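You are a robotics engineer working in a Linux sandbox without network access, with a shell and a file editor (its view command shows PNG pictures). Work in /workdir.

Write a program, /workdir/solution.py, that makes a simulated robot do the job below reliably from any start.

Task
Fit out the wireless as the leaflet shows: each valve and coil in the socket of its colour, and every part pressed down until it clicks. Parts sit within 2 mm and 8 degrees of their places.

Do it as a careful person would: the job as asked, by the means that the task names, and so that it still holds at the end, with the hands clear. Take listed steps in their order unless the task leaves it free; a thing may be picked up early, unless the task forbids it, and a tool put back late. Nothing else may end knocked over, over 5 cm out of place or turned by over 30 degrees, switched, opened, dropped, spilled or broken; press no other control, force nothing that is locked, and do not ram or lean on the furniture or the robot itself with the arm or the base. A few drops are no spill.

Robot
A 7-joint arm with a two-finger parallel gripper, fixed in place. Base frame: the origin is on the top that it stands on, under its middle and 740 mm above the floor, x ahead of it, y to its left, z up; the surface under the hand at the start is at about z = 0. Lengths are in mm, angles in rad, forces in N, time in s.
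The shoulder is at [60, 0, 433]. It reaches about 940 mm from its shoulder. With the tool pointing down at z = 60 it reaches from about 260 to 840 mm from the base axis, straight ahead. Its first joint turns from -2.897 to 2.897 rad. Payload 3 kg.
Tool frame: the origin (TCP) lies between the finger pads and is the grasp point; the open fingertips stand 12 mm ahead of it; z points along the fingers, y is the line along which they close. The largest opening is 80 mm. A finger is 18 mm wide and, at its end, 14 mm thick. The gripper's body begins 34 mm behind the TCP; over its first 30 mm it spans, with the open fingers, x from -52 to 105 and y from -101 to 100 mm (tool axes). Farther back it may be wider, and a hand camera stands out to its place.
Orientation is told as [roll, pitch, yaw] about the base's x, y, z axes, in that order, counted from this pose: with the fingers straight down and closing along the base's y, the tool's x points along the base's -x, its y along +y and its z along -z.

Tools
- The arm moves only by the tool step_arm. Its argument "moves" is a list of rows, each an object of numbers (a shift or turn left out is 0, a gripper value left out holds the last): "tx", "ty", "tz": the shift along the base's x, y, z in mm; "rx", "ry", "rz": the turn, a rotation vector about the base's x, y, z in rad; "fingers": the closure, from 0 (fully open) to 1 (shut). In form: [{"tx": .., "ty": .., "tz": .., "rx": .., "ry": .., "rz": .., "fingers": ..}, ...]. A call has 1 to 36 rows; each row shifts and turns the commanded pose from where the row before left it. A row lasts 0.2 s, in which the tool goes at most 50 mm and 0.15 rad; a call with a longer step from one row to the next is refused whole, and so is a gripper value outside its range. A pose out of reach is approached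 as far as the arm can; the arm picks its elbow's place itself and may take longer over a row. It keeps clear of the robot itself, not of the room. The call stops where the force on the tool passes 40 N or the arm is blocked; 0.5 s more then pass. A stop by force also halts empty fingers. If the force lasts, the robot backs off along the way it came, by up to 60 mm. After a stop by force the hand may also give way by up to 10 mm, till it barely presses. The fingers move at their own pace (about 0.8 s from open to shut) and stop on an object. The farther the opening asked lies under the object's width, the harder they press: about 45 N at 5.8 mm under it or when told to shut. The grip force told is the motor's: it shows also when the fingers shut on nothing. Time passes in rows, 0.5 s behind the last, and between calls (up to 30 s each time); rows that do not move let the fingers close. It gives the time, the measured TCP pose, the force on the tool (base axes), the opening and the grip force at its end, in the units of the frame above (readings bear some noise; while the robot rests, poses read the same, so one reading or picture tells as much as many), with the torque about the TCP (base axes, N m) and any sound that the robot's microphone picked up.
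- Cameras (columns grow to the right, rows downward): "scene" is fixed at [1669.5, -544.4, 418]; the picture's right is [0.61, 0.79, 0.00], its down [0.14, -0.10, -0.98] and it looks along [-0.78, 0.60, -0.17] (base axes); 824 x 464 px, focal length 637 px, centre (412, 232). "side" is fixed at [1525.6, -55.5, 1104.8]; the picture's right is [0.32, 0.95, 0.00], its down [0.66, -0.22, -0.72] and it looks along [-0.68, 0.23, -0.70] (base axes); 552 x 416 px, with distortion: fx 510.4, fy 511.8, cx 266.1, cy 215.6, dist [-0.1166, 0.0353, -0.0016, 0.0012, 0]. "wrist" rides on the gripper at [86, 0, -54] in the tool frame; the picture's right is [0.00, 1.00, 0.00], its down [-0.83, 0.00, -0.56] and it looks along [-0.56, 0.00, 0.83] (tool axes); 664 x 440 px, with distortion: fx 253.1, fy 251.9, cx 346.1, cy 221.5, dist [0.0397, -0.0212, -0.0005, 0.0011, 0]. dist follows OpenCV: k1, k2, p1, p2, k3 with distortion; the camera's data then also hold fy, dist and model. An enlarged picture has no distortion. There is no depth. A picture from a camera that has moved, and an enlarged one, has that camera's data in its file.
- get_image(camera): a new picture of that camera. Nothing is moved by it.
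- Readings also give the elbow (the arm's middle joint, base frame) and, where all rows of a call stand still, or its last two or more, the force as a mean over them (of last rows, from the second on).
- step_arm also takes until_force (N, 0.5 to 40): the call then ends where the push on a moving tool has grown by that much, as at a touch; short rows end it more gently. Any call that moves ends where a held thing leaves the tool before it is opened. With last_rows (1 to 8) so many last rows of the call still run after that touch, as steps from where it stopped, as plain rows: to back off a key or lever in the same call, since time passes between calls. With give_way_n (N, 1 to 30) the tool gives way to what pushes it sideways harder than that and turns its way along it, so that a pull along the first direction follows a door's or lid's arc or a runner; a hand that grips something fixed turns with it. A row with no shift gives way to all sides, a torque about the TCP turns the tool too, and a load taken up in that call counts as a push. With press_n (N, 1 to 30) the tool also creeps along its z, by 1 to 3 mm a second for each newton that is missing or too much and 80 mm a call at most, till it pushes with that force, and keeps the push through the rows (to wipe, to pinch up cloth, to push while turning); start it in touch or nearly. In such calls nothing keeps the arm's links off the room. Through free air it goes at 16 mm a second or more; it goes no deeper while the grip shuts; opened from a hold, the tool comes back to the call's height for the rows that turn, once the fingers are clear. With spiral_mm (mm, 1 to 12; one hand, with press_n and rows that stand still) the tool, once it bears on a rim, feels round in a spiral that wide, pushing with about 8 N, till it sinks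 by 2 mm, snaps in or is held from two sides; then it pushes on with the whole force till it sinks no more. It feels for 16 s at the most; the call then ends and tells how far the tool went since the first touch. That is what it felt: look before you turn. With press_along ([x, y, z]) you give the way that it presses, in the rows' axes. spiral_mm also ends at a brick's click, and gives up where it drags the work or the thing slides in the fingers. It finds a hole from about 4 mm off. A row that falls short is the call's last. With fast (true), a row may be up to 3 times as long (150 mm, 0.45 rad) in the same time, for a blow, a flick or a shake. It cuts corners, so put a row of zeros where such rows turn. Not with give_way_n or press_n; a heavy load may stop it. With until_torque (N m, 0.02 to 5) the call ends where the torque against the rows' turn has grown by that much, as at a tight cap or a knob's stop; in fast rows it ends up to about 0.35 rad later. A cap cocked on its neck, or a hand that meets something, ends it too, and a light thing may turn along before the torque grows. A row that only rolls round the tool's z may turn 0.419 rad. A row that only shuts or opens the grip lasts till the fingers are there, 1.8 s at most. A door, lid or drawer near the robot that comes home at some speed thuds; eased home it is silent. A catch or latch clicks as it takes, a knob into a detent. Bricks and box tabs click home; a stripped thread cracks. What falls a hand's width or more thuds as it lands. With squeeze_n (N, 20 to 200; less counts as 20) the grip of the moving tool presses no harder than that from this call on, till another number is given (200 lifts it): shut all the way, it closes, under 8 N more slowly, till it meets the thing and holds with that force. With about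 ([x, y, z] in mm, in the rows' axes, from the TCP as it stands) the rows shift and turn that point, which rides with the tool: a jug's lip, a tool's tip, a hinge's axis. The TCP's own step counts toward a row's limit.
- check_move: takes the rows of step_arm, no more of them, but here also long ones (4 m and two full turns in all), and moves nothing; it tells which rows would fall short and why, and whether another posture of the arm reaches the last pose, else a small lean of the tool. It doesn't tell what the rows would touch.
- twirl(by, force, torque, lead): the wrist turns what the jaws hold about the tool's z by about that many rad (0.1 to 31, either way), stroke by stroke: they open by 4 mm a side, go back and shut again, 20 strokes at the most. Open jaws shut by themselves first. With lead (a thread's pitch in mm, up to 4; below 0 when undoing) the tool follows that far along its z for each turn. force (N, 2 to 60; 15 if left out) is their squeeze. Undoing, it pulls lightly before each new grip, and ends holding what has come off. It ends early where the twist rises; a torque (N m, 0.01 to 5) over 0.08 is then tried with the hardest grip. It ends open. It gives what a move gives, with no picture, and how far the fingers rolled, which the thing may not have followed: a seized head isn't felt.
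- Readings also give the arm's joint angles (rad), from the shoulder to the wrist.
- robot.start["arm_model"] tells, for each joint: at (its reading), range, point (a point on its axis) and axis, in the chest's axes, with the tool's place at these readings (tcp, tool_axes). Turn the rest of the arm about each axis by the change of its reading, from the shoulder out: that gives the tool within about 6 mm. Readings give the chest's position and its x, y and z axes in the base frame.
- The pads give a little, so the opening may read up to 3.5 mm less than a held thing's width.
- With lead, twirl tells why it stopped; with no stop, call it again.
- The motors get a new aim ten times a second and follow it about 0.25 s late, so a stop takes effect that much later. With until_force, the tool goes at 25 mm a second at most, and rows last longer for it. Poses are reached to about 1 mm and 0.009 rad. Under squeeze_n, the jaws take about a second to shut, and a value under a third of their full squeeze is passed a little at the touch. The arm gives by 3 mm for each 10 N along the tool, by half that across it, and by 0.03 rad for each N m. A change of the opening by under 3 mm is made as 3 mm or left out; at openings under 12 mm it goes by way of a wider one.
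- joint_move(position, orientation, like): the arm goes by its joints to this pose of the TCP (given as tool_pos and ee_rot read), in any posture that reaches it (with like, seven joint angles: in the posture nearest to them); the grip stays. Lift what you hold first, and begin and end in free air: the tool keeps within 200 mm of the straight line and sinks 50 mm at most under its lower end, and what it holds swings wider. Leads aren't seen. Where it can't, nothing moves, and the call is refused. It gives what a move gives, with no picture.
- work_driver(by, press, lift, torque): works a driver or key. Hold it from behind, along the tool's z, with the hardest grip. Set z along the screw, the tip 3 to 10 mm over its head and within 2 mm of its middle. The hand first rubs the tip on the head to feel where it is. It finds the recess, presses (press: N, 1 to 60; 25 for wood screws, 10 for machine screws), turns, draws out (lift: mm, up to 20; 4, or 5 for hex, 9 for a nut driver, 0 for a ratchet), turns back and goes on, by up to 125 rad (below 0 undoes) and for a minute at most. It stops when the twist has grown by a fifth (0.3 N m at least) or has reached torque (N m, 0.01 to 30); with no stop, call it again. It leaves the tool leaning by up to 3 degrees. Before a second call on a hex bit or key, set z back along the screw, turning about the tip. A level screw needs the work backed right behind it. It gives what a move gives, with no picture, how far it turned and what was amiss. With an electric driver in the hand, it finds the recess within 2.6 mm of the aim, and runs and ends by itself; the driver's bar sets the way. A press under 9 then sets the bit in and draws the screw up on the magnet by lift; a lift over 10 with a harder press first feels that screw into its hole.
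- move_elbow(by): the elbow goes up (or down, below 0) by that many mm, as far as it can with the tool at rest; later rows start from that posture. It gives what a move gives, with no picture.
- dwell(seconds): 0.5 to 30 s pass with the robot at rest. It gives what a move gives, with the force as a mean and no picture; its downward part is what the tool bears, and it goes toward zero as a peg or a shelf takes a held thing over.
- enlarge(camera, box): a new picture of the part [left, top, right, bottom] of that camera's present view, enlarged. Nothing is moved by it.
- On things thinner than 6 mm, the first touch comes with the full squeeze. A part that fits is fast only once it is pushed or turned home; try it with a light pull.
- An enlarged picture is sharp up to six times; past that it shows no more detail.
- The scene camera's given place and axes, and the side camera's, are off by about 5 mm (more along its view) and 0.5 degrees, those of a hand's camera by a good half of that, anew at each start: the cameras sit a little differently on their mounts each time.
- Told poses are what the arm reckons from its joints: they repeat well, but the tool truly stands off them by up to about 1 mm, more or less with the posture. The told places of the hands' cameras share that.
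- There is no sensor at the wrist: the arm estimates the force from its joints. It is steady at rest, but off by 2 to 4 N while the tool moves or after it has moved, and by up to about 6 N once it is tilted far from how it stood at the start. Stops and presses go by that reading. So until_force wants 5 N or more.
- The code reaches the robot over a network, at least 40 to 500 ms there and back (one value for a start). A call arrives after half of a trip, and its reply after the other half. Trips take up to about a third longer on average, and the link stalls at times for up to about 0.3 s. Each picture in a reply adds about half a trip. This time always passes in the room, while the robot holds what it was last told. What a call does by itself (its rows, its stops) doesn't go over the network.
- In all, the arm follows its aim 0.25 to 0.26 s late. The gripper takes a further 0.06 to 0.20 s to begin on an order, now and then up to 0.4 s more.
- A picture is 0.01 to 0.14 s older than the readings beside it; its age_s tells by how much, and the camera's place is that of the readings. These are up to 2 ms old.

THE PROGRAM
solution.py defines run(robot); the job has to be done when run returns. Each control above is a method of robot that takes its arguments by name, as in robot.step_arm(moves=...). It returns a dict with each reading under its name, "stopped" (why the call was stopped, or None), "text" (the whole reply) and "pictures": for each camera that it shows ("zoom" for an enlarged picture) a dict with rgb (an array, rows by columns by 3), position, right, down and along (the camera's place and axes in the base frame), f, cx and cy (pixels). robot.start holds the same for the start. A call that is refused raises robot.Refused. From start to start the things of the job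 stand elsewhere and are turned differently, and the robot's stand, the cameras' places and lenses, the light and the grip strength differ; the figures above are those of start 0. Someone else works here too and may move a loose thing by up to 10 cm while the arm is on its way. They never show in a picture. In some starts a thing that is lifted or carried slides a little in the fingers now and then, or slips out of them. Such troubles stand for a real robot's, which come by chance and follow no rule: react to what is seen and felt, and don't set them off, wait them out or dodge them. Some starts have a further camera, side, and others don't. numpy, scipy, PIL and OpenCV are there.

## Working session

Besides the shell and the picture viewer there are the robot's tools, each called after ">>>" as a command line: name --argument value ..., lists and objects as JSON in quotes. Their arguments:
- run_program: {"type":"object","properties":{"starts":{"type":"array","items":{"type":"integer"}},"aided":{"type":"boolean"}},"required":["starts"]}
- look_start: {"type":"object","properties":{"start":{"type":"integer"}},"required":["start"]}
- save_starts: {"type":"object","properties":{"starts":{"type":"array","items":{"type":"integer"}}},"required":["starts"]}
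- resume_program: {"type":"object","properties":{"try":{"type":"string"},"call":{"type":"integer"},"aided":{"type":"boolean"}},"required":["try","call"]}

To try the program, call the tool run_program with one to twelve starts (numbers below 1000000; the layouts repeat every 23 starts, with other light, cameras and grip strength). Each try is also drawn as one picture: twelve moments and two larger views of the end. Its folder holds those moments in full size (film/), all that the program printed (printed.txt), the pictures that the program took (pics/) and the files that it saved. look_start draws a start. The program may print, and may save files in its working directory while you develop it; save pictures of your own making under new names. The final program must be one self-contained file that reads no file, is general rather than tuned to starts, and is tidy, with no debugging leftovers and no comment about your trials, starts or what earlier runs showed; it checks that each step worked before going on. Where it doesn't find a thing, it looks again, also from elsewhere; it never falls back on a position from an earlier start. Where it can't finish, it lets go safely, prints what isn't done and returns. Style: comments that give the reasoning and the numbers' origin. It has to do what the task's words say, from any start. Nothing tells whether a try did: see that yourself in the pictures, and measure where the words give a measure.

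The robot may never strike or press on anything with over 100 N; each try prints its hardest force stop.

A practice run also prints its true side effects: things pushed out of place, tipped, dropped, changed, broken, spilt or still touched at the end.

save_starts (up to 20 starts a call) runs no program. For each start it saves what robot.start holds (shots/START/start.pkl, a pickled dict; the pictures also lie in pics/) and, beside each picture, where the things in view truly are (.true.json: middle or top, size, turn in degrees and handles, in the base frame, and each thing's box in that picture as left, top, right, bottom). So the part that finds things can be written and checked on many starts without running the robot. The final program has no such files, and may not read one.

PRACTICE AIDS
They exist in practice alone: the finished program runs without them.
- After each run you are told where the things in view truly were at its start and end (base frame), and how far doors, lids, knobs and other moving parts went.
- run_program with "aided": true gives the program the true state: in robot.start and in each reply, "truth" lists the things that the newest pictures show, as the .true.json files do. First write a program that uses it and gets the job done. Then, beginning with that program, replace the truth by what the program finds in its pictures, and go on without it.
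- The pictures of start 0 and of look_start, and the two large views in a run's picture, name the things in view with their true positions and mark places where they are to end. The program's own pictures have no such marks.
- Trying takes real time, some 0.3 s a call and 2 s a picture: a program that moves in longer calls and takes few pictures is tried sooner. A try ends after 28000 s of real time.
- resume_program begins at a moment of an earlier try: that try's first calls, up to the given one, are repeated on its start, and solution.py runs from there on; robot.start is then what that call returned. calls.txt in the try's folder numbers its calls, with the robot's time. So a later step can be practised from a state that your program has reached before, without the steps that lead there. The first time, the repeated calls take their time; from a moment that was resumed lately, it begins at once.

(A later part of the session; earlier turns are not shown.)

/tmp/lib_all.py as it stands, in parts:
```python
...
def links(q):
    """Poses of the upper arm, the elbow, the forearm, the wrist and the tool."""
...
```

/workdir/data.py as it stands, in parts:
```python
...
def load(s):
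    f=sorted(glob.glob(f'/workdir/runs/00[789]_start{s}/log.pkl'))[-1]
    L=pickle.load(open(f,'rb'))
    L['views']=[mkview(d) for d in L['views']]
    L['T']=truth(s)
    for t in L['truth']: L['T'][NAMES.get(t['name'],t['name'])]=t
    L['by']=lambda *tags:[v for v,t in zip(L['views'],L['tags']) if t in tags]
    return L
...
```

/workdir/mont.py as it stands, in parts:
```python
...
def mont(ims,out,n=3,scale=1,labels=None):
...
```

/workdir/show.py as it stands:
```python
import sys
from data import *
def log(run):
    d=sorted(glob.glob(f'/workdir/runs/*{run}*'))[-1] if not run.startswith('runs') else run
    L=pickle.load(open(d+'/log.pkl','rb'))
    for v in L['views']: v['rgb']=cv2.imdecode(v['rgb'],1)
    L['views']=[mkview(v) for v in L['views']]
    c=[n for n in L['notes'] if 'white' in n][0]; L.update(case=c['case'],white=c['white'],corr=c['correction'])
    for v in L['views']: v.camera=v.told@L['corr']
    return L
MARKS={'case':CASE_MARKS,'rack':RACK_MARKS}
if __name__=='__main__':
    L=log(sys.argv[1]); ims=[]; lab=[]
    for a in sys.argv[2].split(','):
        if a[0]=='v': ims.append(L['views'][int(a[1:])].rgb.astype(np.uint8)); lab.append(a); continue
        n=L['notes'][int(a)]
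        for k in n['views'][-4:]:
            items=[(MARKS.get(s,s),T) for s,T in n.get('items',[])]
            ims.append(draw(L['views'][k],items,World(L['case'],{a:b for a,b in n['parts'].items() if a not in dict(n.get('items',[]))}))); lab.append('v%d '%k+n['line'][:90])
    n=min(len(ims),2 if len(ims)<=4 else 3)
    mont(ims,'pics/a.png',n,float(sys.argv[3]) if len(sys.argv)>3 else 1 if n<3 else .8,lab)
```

```bash
cd /workdir; cat > nt.sh <<'E'
#!/bin/bash
# nt.sh RUN FROM TO : notes without the chatter
f=$(ls -d /workdir/runs/*$1 | tail -1)/notes.txt
awk -v a=${2:-0} -v b=${3:-100000} '$1+0>=a && $1+0<=b && $1 ~ /^[0-9]+$/' $f | grep -v -E "${4:-beside|  press |entering|search }" | sed "s/\['v/v/; s/', 'v/,/; s/'\]$//; s/  */ /g; s/<run_path>.Setback://" | cut -c1-130
E
chmod +x nt.sh; ./nt.sh 012_start0 40 140 | head -50; echo; ./nt.sh 012_start10 95
```

```text
40 t164 before can 71.00 0.57 2.56 36.82 [-0.49 0.62 -0.18] 0.83 v18
41 t168 at grip [-0.31 0.22 0.23] [-0. -0. 0.] [-1.5 0.3 1.9] 
42 t169 gripped 50.30 51.00 [-1.5 0. 2.4] 
43 t172 held can 0.49 inf 4.74 h75 a47 t90 v19
44 t172 seat costs 0.79 
45 t182 held can 0.33 inf 4.37 h74 a51 t90 v20
46 t184 seat costs 0.15 
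47 t186 held can 0.40 inf 0.31 h74 a51 t90 v21
48 t190 sight 0.71 [0.21 0.14 0.14] v22
50 t195 touched [-0.38 0.51 1.54] [-0.9 -1.3 2.9] 
51 t195 in can [ 0. -0.26 0.58] [] 
62 t205 pressed can True [-1.51 1.47 -0.46] [-1.7 -2.2 5.7] 
63 t209 == next gold valve [] 
64 t224 inspect gold valve 0.99 34.45 0.59 2.40 v23,24
65 t224 spin gold valve 32.80 v23,24
68 t224 grip gold valve 17.43 h8 a110 t110 32.00 
69 t233 before gold valve 42.00 0.53 0.05 13.06 [0.6 0.16 0.68] 0.93 v25
70 t233 !! SETBACK  the gold valve has moved 
71 t236 == next gold valve [] 
72 t248 inspect gold valve 1.09 29.99 0.58 0.14 v26,27
73 t248 spin gold valve 25.05 v26,27
76 t248 grip gold valve 16.89 h8 a110 t110 32.00 
77 t256 before gold valve 52.00 0.50 0.34 12.77 [0.57 0.1 0.55] 0.82 v28
78 t260 at grip [-0.34 0.26 0.06] [-0. 0. -0.] [-0.9 -1.3 -0.3] 
79 t262 gripped 30.70 32.00 [-1.1 -1.3 -0.4] 
80 t266 held gold valve 0.79 48.21 1.97 h8 a109 t105 v29
81 t266 seat costs inf 
82 t266 park gold valve [ -67.8 -315.71 19. ] [0.5 0.87 0. ] 
83 t275 held gold valve 0.80 48.53 3.51 h8 a112 t103 v30
84 t276 seat costs inf 
85 t276 park gold valve [ -32.2 -254.29 18.71] [-0.5 -0.87 0. ] 
86 t286 held gold valve 0.70 46.64 0.16 h8 a112 t103 v31
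87 t292 == next gold valve [] 
88 t306 inspect gold valve 1.63 33.91 0.56 1.31 v32,33
89 t306 spin gold valve 24.83 v32,33
92 t306 grip gold valve 1.63 h44 a40 t100 38.00 
93 t323 before gold valve 58.00 0.52 1.81 17.85 [ 0.25 0.4 -0.98] 1.11 v34
94 t327 at grip [-0.29 0.33 -0.59] [ 0. -0. -0.] [-1.1 -1.3 0.3] 
95 t328 gripped 37.40 38.00 [-0.7 -0.7 -0.4] 
96 t331 held gold valve 0.66 11.04 1.05 h43 a41 t100 v35
97 t331 seat costs 0.92 
98 t343 held gold valve 0.65 24.64 0.43 h43 a41 t101 v36
99 t343 sight 0.60 [ 0.44 -0.14 0.01] v37
101 t349 touched [-0.94 0.38 4.9 ] [ 1. -0.2 -5.1] 
102 t349 in gold valve [ 0. -0.56 0.84] [] 
113 t359 pressed gold valve True [-0.33 0.52 0.66] [ 0.5 -0.1 -2.1] 
114 t363 == next red valve [] 
115 t373 inspect red valve 1.69 34.11 0.54 0.68 v38,39
116 t373 spin red valve 25.20 v38,39
118 t373 grip red valve 18.47 h36 a90 t110 38.00 

95 t321 grip red valve 1.46 h40 a45 t60 38.00 
96 t339 before red valve 48.00 0.55 2.43 21.28 [ 0.47 0.16 -0.41] 2.79 v29
97 t343 at grip [-0.13 0.27 -0.3 ] [ 0. -0. -0.01] [ 0.6 0.4 -2.1] 
98 t345 gripped 37.20 38.00 [ 0.7 0.3 -2. ] 
99 t348 held red valve 0.56 22.91 1.88 h38 a46 t57 v30
100 t348 seat costs 1.14 
101 t363 held red valve 0.66 33.38 0.18 h38 a46 t57 v31
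102 t363 sight 0.54 [-0.82 -0.08 0.17] v32
104 t368 touched [ 0.22 0.16 11.45] [ 0.5 3.5 -0.1] 
106 t373 touched [ 0.35 -1.06 4.83] [ 2.8 1.5 -5.8] 
107 t373 in red valve [0. 0.72 0.43] [] 
118 t384 pressed red valve True [ 0.59 -1.04 0.55] [ 1.1 2.1 -4.9] 
119 t388 == next aerial [] 
120 t407 inspect aerial 2.09 45.06 0.50 2.23 v33,34
123 t407 grip aerial 1.91 h125 a45 t180 7.60 
124 t421 before aerial 27.60 0.67 2.61 26.24 [0.11 0.67 0.28] 1.86 v35
125 t425 at grip [-0.51 0.31 8.82] [ 0. -0. 0.] [-0.8 1.5 0.7] 
126 t426 !! SETBACK  the hand met something at the aerial 
127 t428 == next aerial [] 
128 t445 inspect aerial 2.06 43.25 0.55 0.60 v36,37
131 t445 grip aerial 4.15 h38 a-60 t180 7.60 
132 t452 before aerial 27.60 0.54 2.01 22.48 [-0.17 0.18 0.46] 0.53 v38
133 t456 at grip [ 0. -0.12 0.4 ] [ 0. -0. -0.] [0.7 2.3 0. ] 
134 t457 gripped 7.50 7.60 [1.2 2.2 0.2] 
135 t460 held aerial 0.52 inf 10.37 h29 a-58 t177 v39
136 t460 seat costs inf 
137 t460 park aerial [ -80. -105. 24.] [0. 0. 1.] 
138 t472 held aerial 0.62 inf 13.94 h39 a-59 t179 v40
139 t474 seat costs 0.82 
140 t482 held aerial 0.52 inf 4.69 h39 a-60 t179 v41
141 t483 seat costs 0.48 
142 t486 held aerial 0.49 inf 0.24 h39 a-60 t179 v42
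143 t486 sight 0.00 [0. 0. 0.] v43
145 t494 touched [ 0.86 1.1 10.87] [1.4 2. 0. ] 
147 t499 touched [-0.4 -0.14 10.79] [ 1.8 2.2 -0.3] 
149 t506 touched [-0.02 -0.14 10.57] [ 1.9 1.7 -0.1] 
151 t511 touched [-0.17 -0.18 10.58] [0.4 1.7 0. ] 
153 t515 touched [ 0.19 -0.24 10.38] [ 0.9 2.5 -2.2] 
155 t520 touched [ 0.63 -1.03 10.28] [ 1.4 2.1 -0.7] 
157 t525 touched [ 0.24 -0.38 10.28] [1.5 2.4 0.2] 
159 t529 touched [ 0.22 -0.03 10.08] [ 0.8 1.4 -1.2] 
161 t536 touched [ 0.19 -0.32 10.07] [ 1. 2.2 -0.8] 
162 t537 !! SETBACK  the aerial does not go in 
163 t538 park aerial [-160. -105. 24.] [0. 0. 1.] 
164 t552 held aerial 0.60 inf 4.76 h38 a-61 t180 v44
165 t554 == next aerial [] 
166 t555 !! CRASH Traceback (most recent call last):
```

```bash
cd /workdir; ./nt.sh 012_start2 80 | grep -v -E "at grip|gripped|seat costs|spin " | head -120
```

```text
83 t288 grip red valve 0.72 h45 a45 t80 38.00 
84 t298 before red valve 58.00 0.52 1.41 9.98 [1.27 0.91 0.66] 1.78 v31
87 t306 held red valve 0.45 2.53 0.71 h45 a45 t125 v32
89 t313 held red valve 0.57 27.85 0.61 h45 a44 t126 v33
90 t313 sight 0.47 [-0.07 0.02 -0.1 ] v34
92 t318 touched [0.5 0.38 3.35] [ 2.9 -2.5 -7.1] 
93 t318 in red valve [-0. -0.63 -0. ] [] 
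99 t324 pressed red valve True [ 0.93 -0.23 0.14] [ 2.8 -1.6 -2.7] 
100 t328 == next aerial [] 
101 t347 inspect aerial 1.66 54.21 0.59 0.54 v35,36
102 t347 grip aerial 11.33 h36 a-60 t180 7.60 
103 t362 before aerial 13.60 0.43 2.10 23.32 [ 0.19 -0.49 0.22] 0.65 v37
106 t369 held aerial 0.38 inf 0.32 h35 a-61 t180 v38
108 t377 held aerial 0.38 inf 0.86 h35 a-60 t-180 v39
109 t377 sight 0.43 [0.21 0.06 0.02] v40
111 t382 touched [ 0.26 -0.07 0.99] [-1. -2. 1.1] 
112 t382 in aerial [-0. -0.26 -0.05] [] 
122 t392 pressed aerial True [ 0.66 0.37 -0.5 ] [-1.3 -1.5 4.4] 
123 t395 == next green coil [] 
124 t410 inspect green coil 1.97 41.65 0.58 0.59 v41,42
127 t410 grip green coil 16.86 h10 a90 t100 32.00 
128 t418 before green coil 52.00 0.76 1.61 19.62 [-0.06 0.31 0.19] 0.38 v43
131 t426 held green coil 0.77 21.35 0.78 h10 a90 t99 v44
133 t426 park green coil [-313.29 -239.62 18.71] [-0.5 -0.87 0. ] 
134 t436 held green coil 0.71 20.76 0.19 h10 a90 t99 v45
135 t442 == next green coil [] 
136 t456 inspect green coil 1.93 41.49 0.59 2.34 v46,47
139 t456 grip green coil 2.87 h37 a55 t100 36.00 
140 t465 before green coil 56.00 0.50 2.67 18.74 [ 0.05 -0.21 0.13] 0.25 v48
143 t473 held green coil 0.59 12.93 0.88 h37 a55 t99 v49
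145 t485 held green coil 0.67 2.70 0.68 h37 a55 t49 v50
146 t485 sight 0.25 [ 1.07 0.4 -0.01] v51
147 t488 touched [-2.98 0.47 24.48] [-3.4 -1.2 1.7] 
148 t490 touched [-6.08 1.72 29.87] [-1.6 -0.2 0.3] 
149 t492 touched [-2.73 1.88 34.18] [-0.8 -1.1 0.3] 
150 t494 touched [-3.27 -0.26 35.68] [-1.5 -1. -0.3] 
151 t496 touched [-4.28 1.5 42.18] [-1.5 -1.7 -0.2] 
152 t498 touched [-4.71 -0.23 47.4 ] [-1.9 0.3 1.2] 
153 t500 touched [-5.51 -1.23 54.2 ] [-3.7 0.9 0.6] 
154 t502 touched [-7.78 -1.88 61.2 ] [-3.9 0.5 -1.1] 
155 t504 touched [-2.66 -0.94 67.6 ] [-3.7 -0.1 -2. ] 
156 t504 !! SETBACK  the green coil does not go in 
157 t504 park green coil [ -80. -105. 24.] [0. 0. 1.] 
158 t517 held green coil 0.70 17.03 0.56 h37 a55 t102 v52
159 t517 sight 0.74 [ 0.34 0.04 -0.33] v53
161 t522 touched [ 0.61 -0.69 -1.08] [ 0. -3.4 3.8] 
162 t528 == next green coil [] 
163 t536 inspect green coil 1.82 40.37 0.51 1.20 v54,55
165 t536 grip green coil 0.74 h39 a35 t20 36.00 
166 t548 before green coil 56.00 0.57 2.32 18.08 [0.52 0.21 0.44] 0.73 v56
169 t556 held green coil 0.53 0.73 0.48 h40 a35 t20 v57
171 t556 park green coil [-160. -105. 24.] [0. 0. 1.] 
172 t561 held green coil 0.55 9.98 0.11 h40 a35 t20 v58
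173 t561 sight 0.40 [ 0.38 0.09 -0.08] v59
175 t567 touched [-0.87 -0.58 -0.59] [ 0.4 -1.5 1.5] 
176 t572 == next green coil [] 
177 t580 inspect green coil 2.28 40.50 0.56 0.52 v60,61
180 t580 grip green coil 0.74 h39 a35 t20 36.00 
181 t590 before green coil 56.00 0.58 1.89 17.52 [0.2 0.33 0.71] 0.88 v62
184 t598 held green coil 0.57 -5.20 0.71 h39 a35 t20 v63
186 t598 park green coil [-160. -105. 24.] [0. 0. 1.] 
187 t603 held green coil 0.55 10.18 0.20 h39 a35 t20 v64
188 t603 sight 0.38 [ 0.21 -0.04 -0.08] v65
190 t612 touched [-0.4 0.77 -0.17] [-0.3 -0.7 -0.1] 
191 t617 == next green coil [] 
192 t625 inspect green coil 2.29 40.07 0.55 1.01 v66,67
195 t625 grip green coil 0.74 h39 a35 t20 36.00 
196 t635 before green coil 56.00 0.59 1.87 17.59 [0.55 0.13 0.77] 1.02 v68
199 t644 held green coil 0.57 -3.78 0.75 h39 a35 t20 v69
201 t644 park green coil [-160. -105. 24.] [0. 0. 1.] 
202 t648 held green coil 0.56 8.01 0.25 h39 a35 t20 v70
203 t648 sight 0.38 [0.17 0.12 0.13] v71
205 t654 touched [-0.61 1.14 -0.63] [ 0.5 -2.6 -0.7] 
206 t659 == next green coil [] 
207 t666 inspect green coil 2.26 40.02 0.56 0.99 v72,73
210 t666 grip green coil 0.74 h39 a35 t20 36.00 
211 t677 before green coil 56.00 0.59 1.88 17.72 [0.25 0.14 0.73] 0.87 v74
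214 t686 held green coil 0.57 -2.58 1.06 h39 a36 t20 v75
216 t686 park green coil [-160. -105. 24.] [0. 0. 1.] 
217 t690 held green coil 0.57 7.97 0.27 h39 a35 t20 v76
218 t690 sight 0.38 [ 0.19 0. -0.21] v77
220 t697 touched [ 0.18 -1.65 -0.57] [-1.7 -0.3 3.2] 
221 t702 == next green coil [] 
222 t710 inspect green coil 2.26 40.01 0.56 1.15 v78,79
225 t710 grip green coil 0.74 h39 a35 t20 36.00 
226 t720 before green coil 56.00 0.58 1.90 17.51 [0.63 0.1 0.76] 1.05 v80
229 t729 held green coil 0.57 -2.17 0.91 h39 a36 t20 v81
231 t729 park green coil [-160. -105. 24.] [0. 0. 1.] 
232 t736 held green coil 0.60 6.68 0.42 h39 a35 t19 v82
233 t736 sight 0.42 [ 0.78 -0.45 -0.03] v83
235 t746 touched [ 0.05 -0.6 -0.49] [ 0. -0.2 0.9] 
236 t751 == next green coil [] 
237 t758 inspect green coil 1.45 40.05 0.53 1.04 v84,85
240 t758 grip green coil 0.74 h39 a35 t20 36.00 
241 t767 before green coil 56.00 0.65 2.34 14.90 [-0.47 -0.24 0.07] 0.56 v86
244 t775 held green coil 0.59 4.46 1.67 h40 a35 t20 v87
246 t779 held green coil 0.58 12.46 0.13 h40 a35 t21 v88
247 t779 sight 0.48 [ 0.14 -0.09 -0.47] v89
249 t786 touched [ 0.57 -0.6 1.5 ] [-1.1 -1.7 1.2] 
250 t786 in green coil [-0. -0.31 -0.77] [] 
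258 t794 pressed green coil True [ 0.9 -0.53 0.3 ] [-1.4 -0.9 4.7] 
259 t798 == next blue coil [] 
260 t809 inspect blue coil 2.40 44.75 0.53 0.63 v90,91
262 t809 grip blue coil 3.89 h36 a60 t50 36.00 
263 t827 before blue coil 56.00 0.52 2.69 21.16 [0.23 0.14 0.2 ] 0.36 v92
266 t835 held blue coil 0.45 8.36 0.81 h37 a60 t49 v93
268 t850 held blue coil 0.58 24.18 0.26 h37 a60 t49 v94
269 t850 sight 0.36 [-0.21 -0.13 -0.35] v95
271 t856 touched [0.62 0.08 1.39] [ 1.4 -3.8 0. ] 
272 t856 in blue coil [-0. -0.46 -0.42] [] 
281 t865 pressed blue coil True [ 1.07 -0.09 0.1 ] [-0.4 -2.8 2.8] 
282 t870 == next knob [] 
283 t881 inspect knob 1.86 39.96 0.55 1.44 v96,97
284 t881 grip knob 0.99 h24 a10 t-120 27.00 
285 t884 !! SETBACK  no straight way out 
286 t886 == next knob [] 
287 t890 inspect knob 1.89 40.28 0.55 0.21 v98,99
288 t890 grip knob 1.00 h21 a10 t-120 27.00 
289 t894 !! SETBACK  no straight way out 
290 t895 == next knob [] 
```

```bash
cd /workdir; ./nt.sh 012_start0 118 135 xxx; python show.py 012_start2 142,145,146,166,169,172,v51,284,283 0.8; grep -n -i "force\|stop" runs/012_start2/calls.txt | head; ./nt.sh 012_start2 30 122 "beside|entering|search |inspect|spin|grip|before|held|seat c|sight|==" | head -70
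```

```text
118 t373 grip red valve 18.47 h36 a90 t110 38.00 
119 t386 before red valve 44.00 0.60 1.99 16.25 [-0.13 0.27 0.31] 0.50 v40
120 t390 at grip [0.33 0.4 0.09] [-0. 0. -0.] [ 0. -0.8 1.2] 
121 t391 gripped 36.60 38.00 [-0.1 -0.8 1.1] 
122 t394 !! SETBACK <run_path>.Dropped: the red valve left the fingers 
123 t410 search red valve 0.00 0.00 0.31 v43,44
124 t435 search red valve 0.00 0.00 0.00 v49,50
125 t456 search red valve 0.00 0.00 0.00 v53,54
126 t478 search red valve 0.00 0.00 0.00 v59,60
127 t498 search red valve 0.00 0.00 0.00 v63,64
128 t522 search red valve 0.00 0.00 0.00 v69,70
129 t541 search red valve 0.00 0.00 0.00 v73,74
130 t564 search red valve 0.00 0.00 0.00 v79,80
131 t583 search red valve 0.00 0.00 0.00 v83,84
132 t607 search red valve 0.00 0.00 0.00 v89,90
133 t627 search red valve 0.00 0.00 0.00 v93,94
134 t650 search red valve 0.00 0.00 0.00 v99,100
135 t670 search red valve -0.02 0.67 0.19 v103,104
30 t122 press [-0.09 0.12 0.7 ] [-3.5 1.2 11.8] ['snap'] 
31 t122 pressed grey valve True [0.62 0.28 0.7 ] [-1.7 -0.4 -5.6] 
48 t200 touched [ 1.14 -0.19 1.06] [ 0.7 -1.9 1.2] 
49 t200 in can [-0. -0.19 -1.14] [] 
50 t201 press [ 0.2 -0.22 0.87] [-1. -1.4 6.3] [] 
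51 t202 press [0.5 0.28 0.17] [ 0.6 -1.2 13.6] [] 
52 t203 press [-0.3 0.28 -0.53] [-1.4 -0.3 17.4] ['snap'] 
53 t204 press [-1.1 0.18 -0.13] [-2. 0.4 17. ] ['snap'] 
54 t205 press [-1.1 0.18 -0.13] [-3.6 0.8 18. ] ['snap'] 
55 t206 press [-1. 0.18 -0.33] [-8.3 1.3 19.1] ['snap'] 
56 t207 press [-0.9 0.18 -0.33] [-10.9 0.7 19.6] ['snap'] 
57 t208 press [-0.8 0.08 -0.33] [-14.4 0.9 21.8] ['snap'] 
58 t209 press [-0.3 -0.02 -0.93] [-17.2 1.1 20.7] ['snap'] 
59 t210 pressed can True [ 0.88 -0.05 -1.22] [-0.2 -2.1 1.5] 
72 t269 touched [ 0.62 -0.3 2.73] [-2.3 -1.8 -9.5] 
73 t269 in gold valve [0. 0.66 0.19] [] 
74 t270 press [-0.04 -0.3 2.71] [-2.8 -2.4 -1.9] [] 
75 t271 press [-0.14 0.6 2.61] [-3.2 -3.1 6.4] [] 
76 t272 press [ 0.06 -0.1 0.71] [-4.3 -2.7 9.9] ['snap'] 
77 t273 pressed gold valve True [ 0.45 -0.27 0.7 ] [-2.3 -2.7 -4.7] 
92 t318 touched [0.5 0.38 3.35] [ 2.9 -2.5 -7.1] 
93 t318 in red valve [-0. -0.63 -0. ] [] 
94 t319 press [-0.08 -0.06 3.36] [ 2.7 -0.1 1.4] [] 
95 t320 press [ 0.12 -0.16 3.36] [-0.5 -0.2 8.4] [] 
96 t321 press [ 0.32 -0.26 3.46] [-1.9 0.5 14.5] [] 
97 t322 press [ 0.32 -0.56 2.86] [-0.8 1. 18.5] [] 
98 t323 press [-0.08 -0.26 0.26] [-0.3 -1. 16.4] ['snap'] 
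99 t324 pressed red valve True [ 0.93 -0.23 0.14] [ 2.8 -1.6 -2.7] 
111 t382 touched [ 0.26 -0.07 0.99] [-1. -2. 1.1] 
112 t382 in aerial [-0. -0.26 -0.05] [] 
113 t383 press [-0.08 -0.05 0.8 ] [-0.1 -0.4 5.5] [] 
114 t384 press [0.12 0.05 0.6 ] [-0.5 -1.1 10.9] [] 
115 t385 press [ 0.32 0.65 -0.4 ] [-1.3 -0.2 14.9] ['snap'] 
116 t386 press [ 0.42 0.65 -0.5 ] [-3.5 2.3 21.3] ['snap'] 
117 t387 press [ 0.32 0.55 -0.5 ] [-0.3 3.2 20.7] ['snap'] 
118 t388 press [ 0.32 0.55 -0.5 ] [-0.2 3.1 20.5] ['snap'] 
119 t389 press [ 0.32 0.55 -0.5 ] [-0.4 5.7 21.4] ['snap'] 
120 t390 press [ 0.32 0.45 -0.5 ] [ 2. 6.7 20.6] ['snap'] 
121 t391 press [ 0.32 0.45 -0.5 ] [ 5.1 7.1 19.5] ['snap'] 
122 t392 pressed aerial True [ 0.66 0.37 -0.5 ] [-1.3 -1.5 4.4] 
```

View /workdir/pics/a.png

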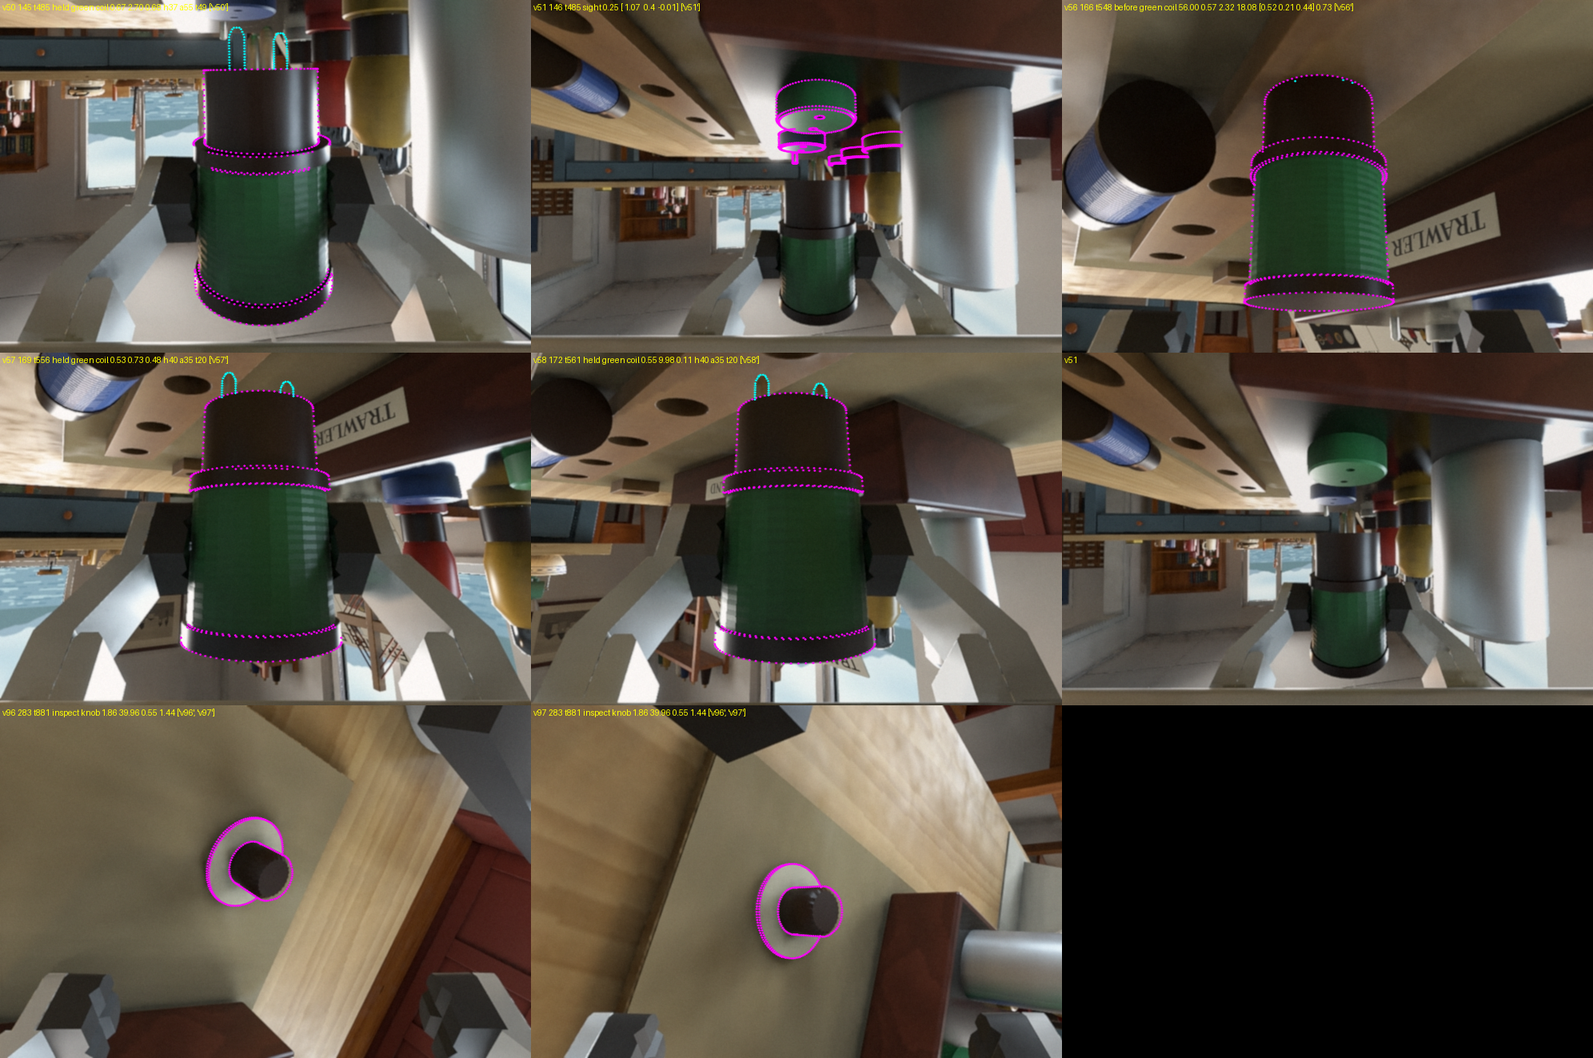

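```bash
cd /workdir; awk '$2>385 && $2<400' runs/012_start0/calls.txt; python - <<'E'
from show import *
L=log('012_start0')
for k in range(40,52):
    print(k,[(t['centre'],t.get('tilt')) for t in L['views'][k].truth if 'red' in t['name']],L['views'][k].tool[:3,3].round())
E
./nt.sh 012_start10 40 62 xxx;  ./nt.sh 012_start0 50 62 xxx; python show.py 012_start0 115,119,v41,v42,v43 0.8
```

```text
255 385.7 s step_arm
256 385.9 s enlarge
257 388.3 s step_arm
258 389.5 s step_arm
259 390.8 s step_arm
260 392.4 s step_arm
261 393.8 s step_arm
262 394.9 s step_arm
263 396.4 s step_arm
264 398.8 s joint_move
40 [([692.0, 210.0, 29.0], 90)] [704. 211.  77.]
41 [([2450.0, 743.0, -721.0], 90)] [338. 228. 321.]
42 [([2457.0, 751.0, -721.0], 90)] [381.  63. 316.]
43 [([2457.0, 751.0, -721.0], 90)] [680.   3. 323.]
44 [([2457.0, 751.0, -721.0], 90)] [680. 212. 323.]
45 [([2457.0, 751.0, -721.0], 90)] [480.  82. 323.]
46 [([2457.0, 751.0, -721.0], 90)] [209. 157. 297.]
47 [([2457.0, 751.0, -721.0], 90)] [ 99. 382. 323.]
48 [([2457.0, 751.0, -721.0], 90)] [478. 462. 323.]
49 [([2457.0, 751.0, -721.0], 90)] [788. 248. 319.]
50 [([2457.0, 751.0, -721.0], 90)] [800.   0. 321.]
51 [([2457.0, 751.0, -721.0], 90)] [339. 228. 321.]
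40 t168 gripped 49.80 51.00 [-0.4 0.9 -0.6] 
41 t171 held can 0.57 inf 1.73 h48 a69 t90 v18
42 t171 seat costs 1.17 
43 t184 held can 0.55 inf 0.44 h48 a69 t90 v19
44 t188 sight 0.38 [0.15 1.13 0.21] v20
45 t192 entering [ 0.28 0.07 14.62] [ 0.06 0.1 -0.15] 
46 t193 touched [-0.34 0.23 1.11] [-0.9 0.4 -5.8] 
47 t193 in can [-0. 0.37 -0.18] ['snap'] 
48 t194 pressed can True [-0.42 0.19 1.11] [ 0. 0.7 -2.7] 
49 t199 == next gold valve [] 
50 t212 inspect gold valve 1.88 37.18 0.59 0.57 v21,22
51 t212 spin gold valve -1.54 v21,22
52 t212 beside red valve 0.93 22.28 0.29 2.50 v21,22
53 t212 beside blue coil 1.67 18.56 0.47 1.41 v21,22
54 t212 beside green coil 1.15 21.59 0.62 0.39 v21,22
55 t212 beside knob 1.64 33.93 0.62 1.78 v21,22
56 t212 beside aerial 0.65 18.88 0.53 1.10 v21,22
57 t212 grip gold valve 1.80 h44 a40 t80 38.00 
58 t229 before gold valve 58.00 0.58 2.46 22.19 [ 0.02 0.37 -0.05] 0.59 v23
59 t233 at grip [ 0.37 0.38 -0.38] [-0. -0. 0.] [-3.1 0.3 -2.1] 
60 t235 gripped 37.20 38.00 [-3.1 0.2 -1.9] 
61 t238 held gold valve 0.60 8.12 1.63 h43 a40 t78 v24
62 t238 seat costs 1.04 
50 t195 touched [-0.38 0.51 1.54] [-0.9 -1.3 2.9] 
51 t195 in can [ 0. -0.26 0.58] [] 
52 t196 press [ 0.3 -0.15 1.22] [-1.7 -1.9 7.5] [] 
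53 t197 press [0.3 0.55 1.12] [-3.2 -3.3 12.7] [] 
54 t198 press [0.3 0.35 0.72] [-3. -2.9 17.9] [] 
55 t198 press [-1.2 0.75 -0.38] [-4.7 -0.7 22.7] ['snap'] 
56 t199 press [-1.2 0.65 -0.38] [-7.2 1. 23.1] ['snap'] 
57 t200 press [-1.1 0.65 -0.38] [-9.7 3.3 22.8] ['snap'] 
58 t201 press [-1.1 0.65 -0.38] [-11.1 4.2 23.1] ['snap'] 
59 t202 press [-1. 0.65 -0.48] [-15.8 3.6 24.5] ['snap'] 
60 t203 press [-0.9 0.65 -0.48] [-17.1 4.8 24.6] ['snap'] 
61 t204 press [-0.9 0.55 -0.48] [-18.8 7.3 24.8] ['snap'] 
62 t205 pressed can True [-1.51 1.47 -0.46] [-1.7 -2.2 5.7] 
```

View /workdir/pics/a.png

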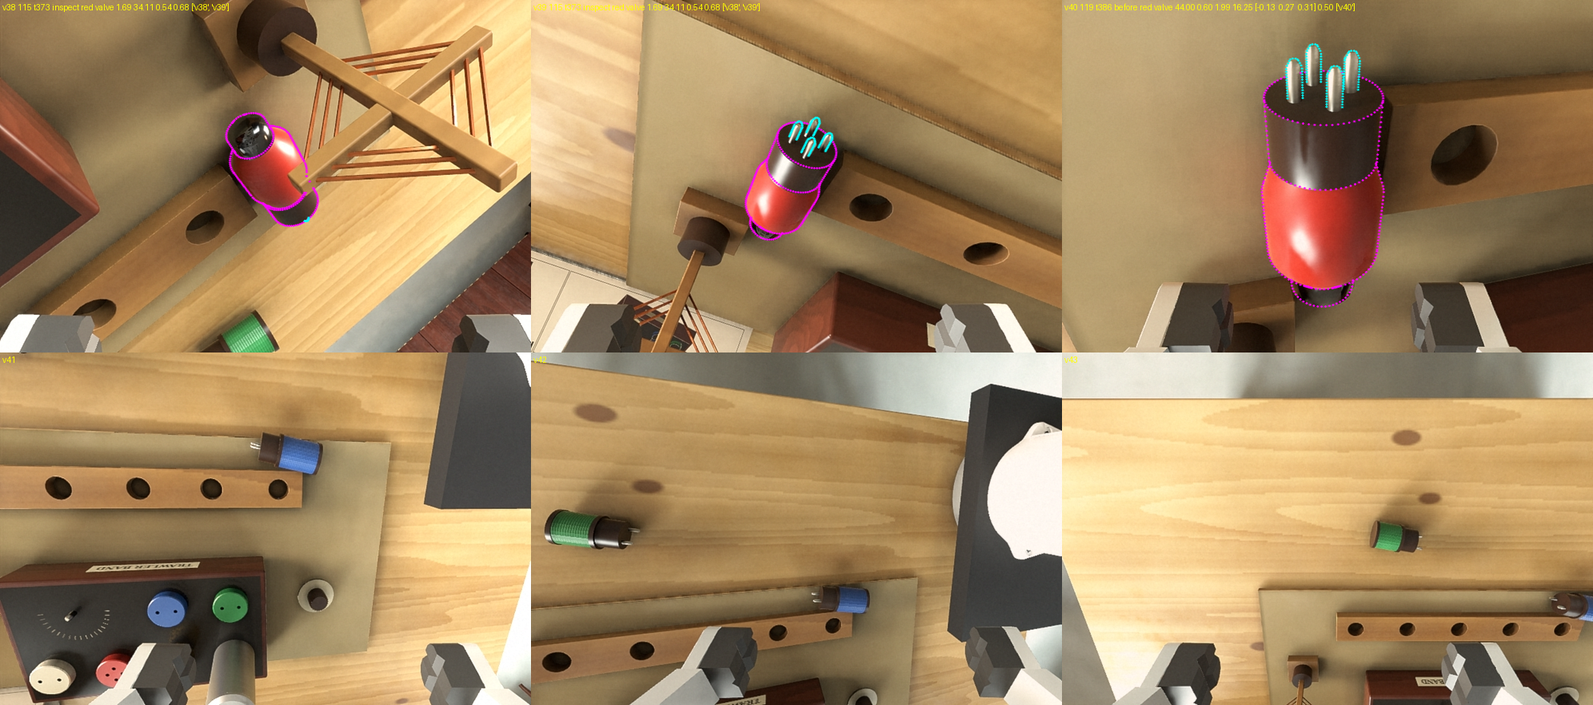

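```bash
cd /workdir; python - <<'E'
from show import *
np.set_printoptions(suppress=True,precision=2,linewidth=160)
import glob
for r in ('012_start0','012_start2','012_start10'):
    L=log(r); N=L['notes']
    for i,n in enumerate(N):
        if n['line'].split()[2]=='gripped':
            m=N[i+1]; H=m['in_hand']; o,z=H[:3,3],H[:3,2]
            t=-(o@z); c=o+t*z
            print(r,n['line'][:32],N[i-3]['line'][8:50],'axis nearest',c,'|',m['line'].split()[2])
L=log('012_start0'); v=L['views'][40]
mont([cv2.resize(v.rgb.astype(np.uint8)[330:441,150:560],None,fx=3,fy=3,interpolation=cv2.INTER_CUBIC)],'pics/b.png',1)
LB=pickle.load(open('runs/005_start0/log.pkl','rb'))
mont([LB[i]['rgb'] for i in (1,3,7,9)],'pics/b.png',2)
E
```

```text
012_start0 17 t94 gripped 30.30 32.00 [ 0.6 rip grey valve 6.97 h43 a70 t50 32.00  axis nearest [-1.64 -0.    4.63] | held
012_start0 42 t169 gripped 50.30 51.00 [-1. grip can 1.17 h73 a50 t90 51.00  axis nearest [-1.21 -0.    1.42] | held
012_start0 79 t262 gripped 30.70 32.00 [-1. grip gold valve 16.89 h8 a110 t110 32.00  axis nearest [ 1.58 -0.    4.34] | held
012_start0 95 t328 gripped 37.40 38.00 [-0. grip gold valve 1.63 h44 a40 t100 38.00  axis nearest [-2.43  0.    2.06] | held
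012_start0 121 t391 gripped 36.60 38.00 [-0  grip red valve 18.47 h36 a90 t110 38.00  axis nearest [ 0.02 -0.    5.37] | !!
012_start2 19 t95 gripped 30.50 32.00 [-0.4 rip grey valve 10.22 h40 a60 t60 32.00  axis nearest [-4.26  0.01  7.89] | held
012_start2 38 t169 gripped 50.20 51.00 [ 0. grip can 2.55 h67 a55 t120 51.00  axis nearest [-2.43 -0.    3.42] | held
012_start2 66 t248 gripped 36.70 38.00 [-2. grip gold valve 2.98 h38 a60 t80 38.00  axis nearest [-2.1   0.    3.67] | held
012_start2 86 t303 gripped 37.30 38.00 [-0. grip red valve 0.72 h45 a45 t80 38.00  axis nearest [-1.09 -0.    1.08] | held
012_start2 105 t367 gripped 7.30 7.60 [-2.5  grip aerial 11.33 h36 a-60 t180 7.60  axis nearest [ 2.2 -0.   3.9] | held
012_start2 130 t424 gripped 30.50 32.00 [-1  grip green coil 16.86 h10 a90 t100 32.00  axis nearest [-0.02 -0.    5.31] | held
012_start2 142 t471 gripped 35.90 36.00 [-0  grip green coil 2.87 h37 a55 t100 36.00  axis nearest [-2.33 -0.    3.29] | held
012_start2 168 t553 gripped 35.90 36.00 [-0  grip green coil 0.74 h39 a35 t20 36.00  axis nearest [-1.1   0.    0.77] | held
012_start2 183 t595 gripped 35.90 36.00 [-1  grip green coil 0.74 h39 a35 t20 36.00  axis nearest [-0.65 -0.    0.45] | held
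012_start2 198 t641 gripped 35.90 36.00 [-1  grip green coil 0.74 h39 a35 t20 36.00  axis nearest [-1.15  0.    0.78] | held
012_start2 213 t683 gripped 35.60 36.00 [-2  grip green coil 0.74 h39 a35 t20 36.00  axis nearest [-1.38 -0.    0.94] | held
012_start2 228 t726 gripped 35.90 36.00 [-1  grip green coil 0.74 h39 a35 t20 36.00  axis nearest [-1.41 -0.    0.98] | held
012_start2 243 t772 gripped 35.90 36.00 [-0  grip green coil 0.74 h39 a35 t20 36.00  axis nearest [-1.6  -0.    1.11] | held
012_start2 265 t832 gripped 36.20 36.00 [-2  grip blue coil 3.89 h36 a60 t50 36.00  axis nearest [-2.05 -0.    3.55] | held
012_start10 19 t94 gripped 30.60 32.00 [ 0.  rip grey valve 2.93 h44 a50 t80 32.00  axis nearest [-2.47  0.    2.94] | held
012_start10 40 t168 gripped 49.80 51.00 [-0. grip can 4.18 h50 a70 t90 51.00  axis nearest [-1.61 -0.    4.44] | held
012_start10 60 t235 gripped 37.20 38.00 [-3. grip gold valve 1.80 h44 a40 t80 38.00  axis nearest [-2.26  0.    1.9 ] | held
012_start10 98 t345 gripped 37.20 38.00 [ 0. grip red valve 1.46 h40 a45 t60 38.00  axis nearest [-2.23  0.    2.36] | held
012_start10 134 t457 gripped 7.50 7.60 [1.2   grip aerial 4.15 h38 a-60 t180 7.60  axis nearest [1.09 0.   1.9 ] | held
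```

View /workdir/pics/b.png

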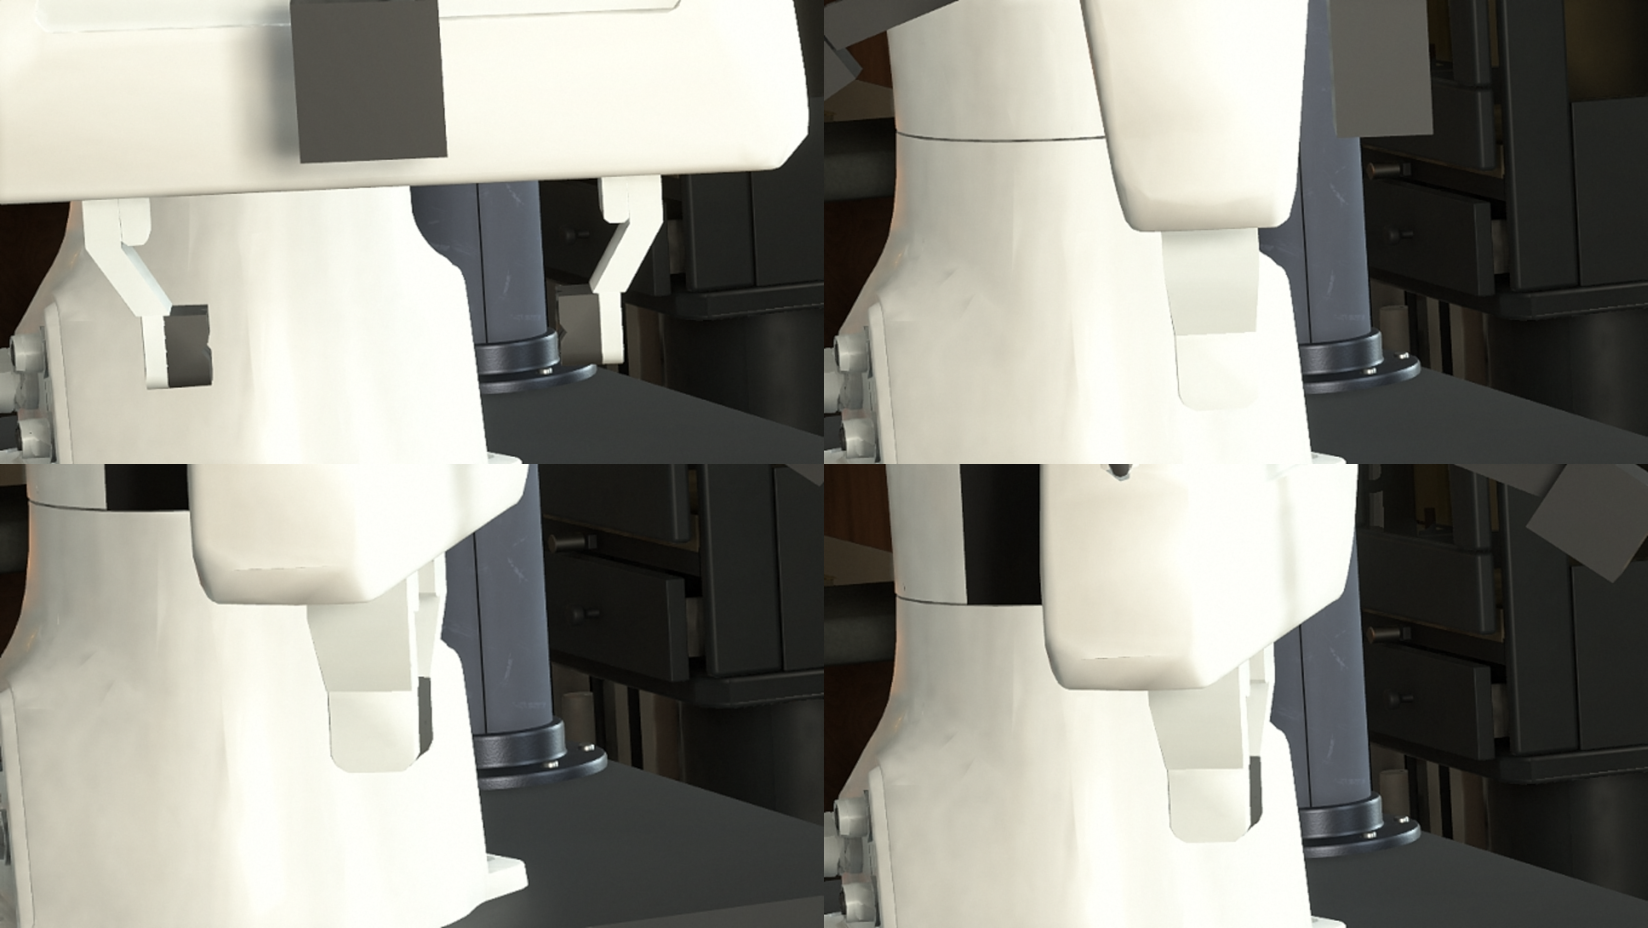

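```bash
cd /workdir; python - <<'E'
from show import *
np.set_printoptions(suppress=True,precision=2,linewidth=160)
L=log('012_start0'); N=L['notes']
for i in (120,121,122): print(N[i]['line'],links(N[i]['q'])[-1][:3,3],links(N[i]['q'])[-1][:3,2])
E
cat > solution.py <<'E'
import numpy as np
def run(robot):
    def show(r,tag):
        g=robot.get_image(camera='scene')
        t=[t for t in g['truth'] if 'red' in t['name']]
        print(tag,r['time_s'],r['tool_pos'],r['wrist_force'],r['gripper_width'],r['grip_force'],r.get('heard'),r['stopped'],[(x['centre'],x.get('tilt'),x['yaw']) for x in t])
    show(robot.start,'start')
    robot.enlarge(camera='wrist',box=[200,220,480,400])
    for k in range(8):
        r=robot.step_arm(moves=[{'tz':15}]); show(r,'up')
        if k<2: robot.enlarge(camera='wrist',box=[200,220,480,400])
E
```

```text
120 t390 at grip [0.33 0.4  0.09] [-0.  0. -0.] [ 0.  -0.8  1.2]  [693.37 213.06  33.24] [-0.25 -0.01 -0.97]
121 t391 gripped 36.60 38.00 [-0.1 -0.8  1.1]  [693.8  211.84  33.27] [-0.25 -0.01 -0.97]
122 t394 !! SETBACK <run_path>.Dropped: the red valve left the fingers  [692.51 212.35 109.82] [-0.25 -0.01 -0.97]
```

>>> resume_program --try "012_start0" --call 260 --aided true

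```text
start 0: the program ran to its end; ended at 403 s after 20 calls; force stops 0; side effects: none; picture: runs/013_start0/film.png
truly, at the start (base frame, mm): grey radio valve middle [391.0, 155.0, 26.0], turned 103.0 degrees; gold radio valve middle [776.0, 208.0, 29.0], turned 114.0 degrees; red radio valve middle [692.0, 210.0, 29.0], turned -178.0 degrees; green tuning coil middle [587.0, 58.0, 19.0], turned 79.0 degrees; blue tuning coil middle [313.0, 158.0, 29.0], turned 79.0 degrees; frame aerial middle [725.0, 290.0, 86.0], turned 0.0 degrees; screening can middle [263.0, 282.0, 36.0], turned 33.0 degrees; tuning knob middle [264.0, 362.0, 24.0], turned -116.0 degrees; beige work board middle [480.0, 310.0, 12.0], turned 0.0 degrees
truly, at the end (base frame, mm): grey radio valve middle [382.0, 413.0, 109.0], turned 90.0 degrees; gold radio valve middle [453.0, 413.0, 116.0], turned 0.0 degrees; red radio valve middle [768.0, 203.0, 29.0], turned 174.0 degrees; green tuning coil middle [587.0, 58.0, 19.0], turned 79.0 degrees; blue tuning coil middle [313.0, 161.0, 29.0], turned 79.0 degrees; frame aerial middle [725.0, 290.0, 86.0], turned 0.0 degrees; screening can middle [382.0, 413.0, 115.0], turned -15.0 degrees; tuning knob middle [264.0, 362.0, 24.0], turned -116.0 degrees; beige work board middle [480.0, 310.0, 12.0], turned 0.0 degrees; wireless case middle [480.0, 375.0, 46.0], turned 0.0 degrees; wireless leaflet middle [850.0, 575.0, 133.0], turned 0.0 degrees
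start 392.4 [693.4, 211.6, 57.9] [-0.8, -0.7, 0.0] 36.6 36.9 None None [([693.0, 210.0, 54.0], 90, -178.0)]
up 393.9 [693.0, 211.3, 72.5] [-1.1, -1.6, 0.7] 37.4 0.1 None None [([722.0, 207.0, 29.0], 89, -6.0)]
up 395.0 [693.6, 211.6, 78.1] [-1.1, -0.9, 0.1] 0.0 34.9 None stopped in row 1: the held thing left the tool; the commanded pose is now the measured one [([768.0, 203.0, 29.0], 90, 174.0)]
up 396.5 [693.2, 211.6, 92.9] [-0.1, -0.4, 0.8] 0.0 34.8 None None [([768.0, 203.0, 29.0], 90, 174.0)]
up 397.8 [693.6, 211.7, 108.2] [-0.9, 0.0, 1.3] 0.0 34.8 None None [([768.0, 203.0, 29.0], 90, 174.0)]
up 399.0 [693.4, 212.1, 122.7] [-1.2, -0.2, -0.2] 0.0 34.8 None None [([768.0, 203.0, 29.0], 90, 174.0)]
up 400.1 [693.8, 211.3, 137.7] [-0.9, -0.5, 0.0] 0.0 34.6 None None [([768.0, 203.0, 29.0], 90, 174.0)]
up 401.3 [693.3, 211.1, 152.3] [-1.2, 0.0, -0.3] 0.0 35.0 None None [([768.0, 203.0, 29.0], 90, 174.0)]
up 402.4 [693.6, 211.8, 167.8] [0.1, -1.3, 0.4] 0.0 35.1 None None [([768.0, 203.0, 29.0], 90, 174.0)]
```

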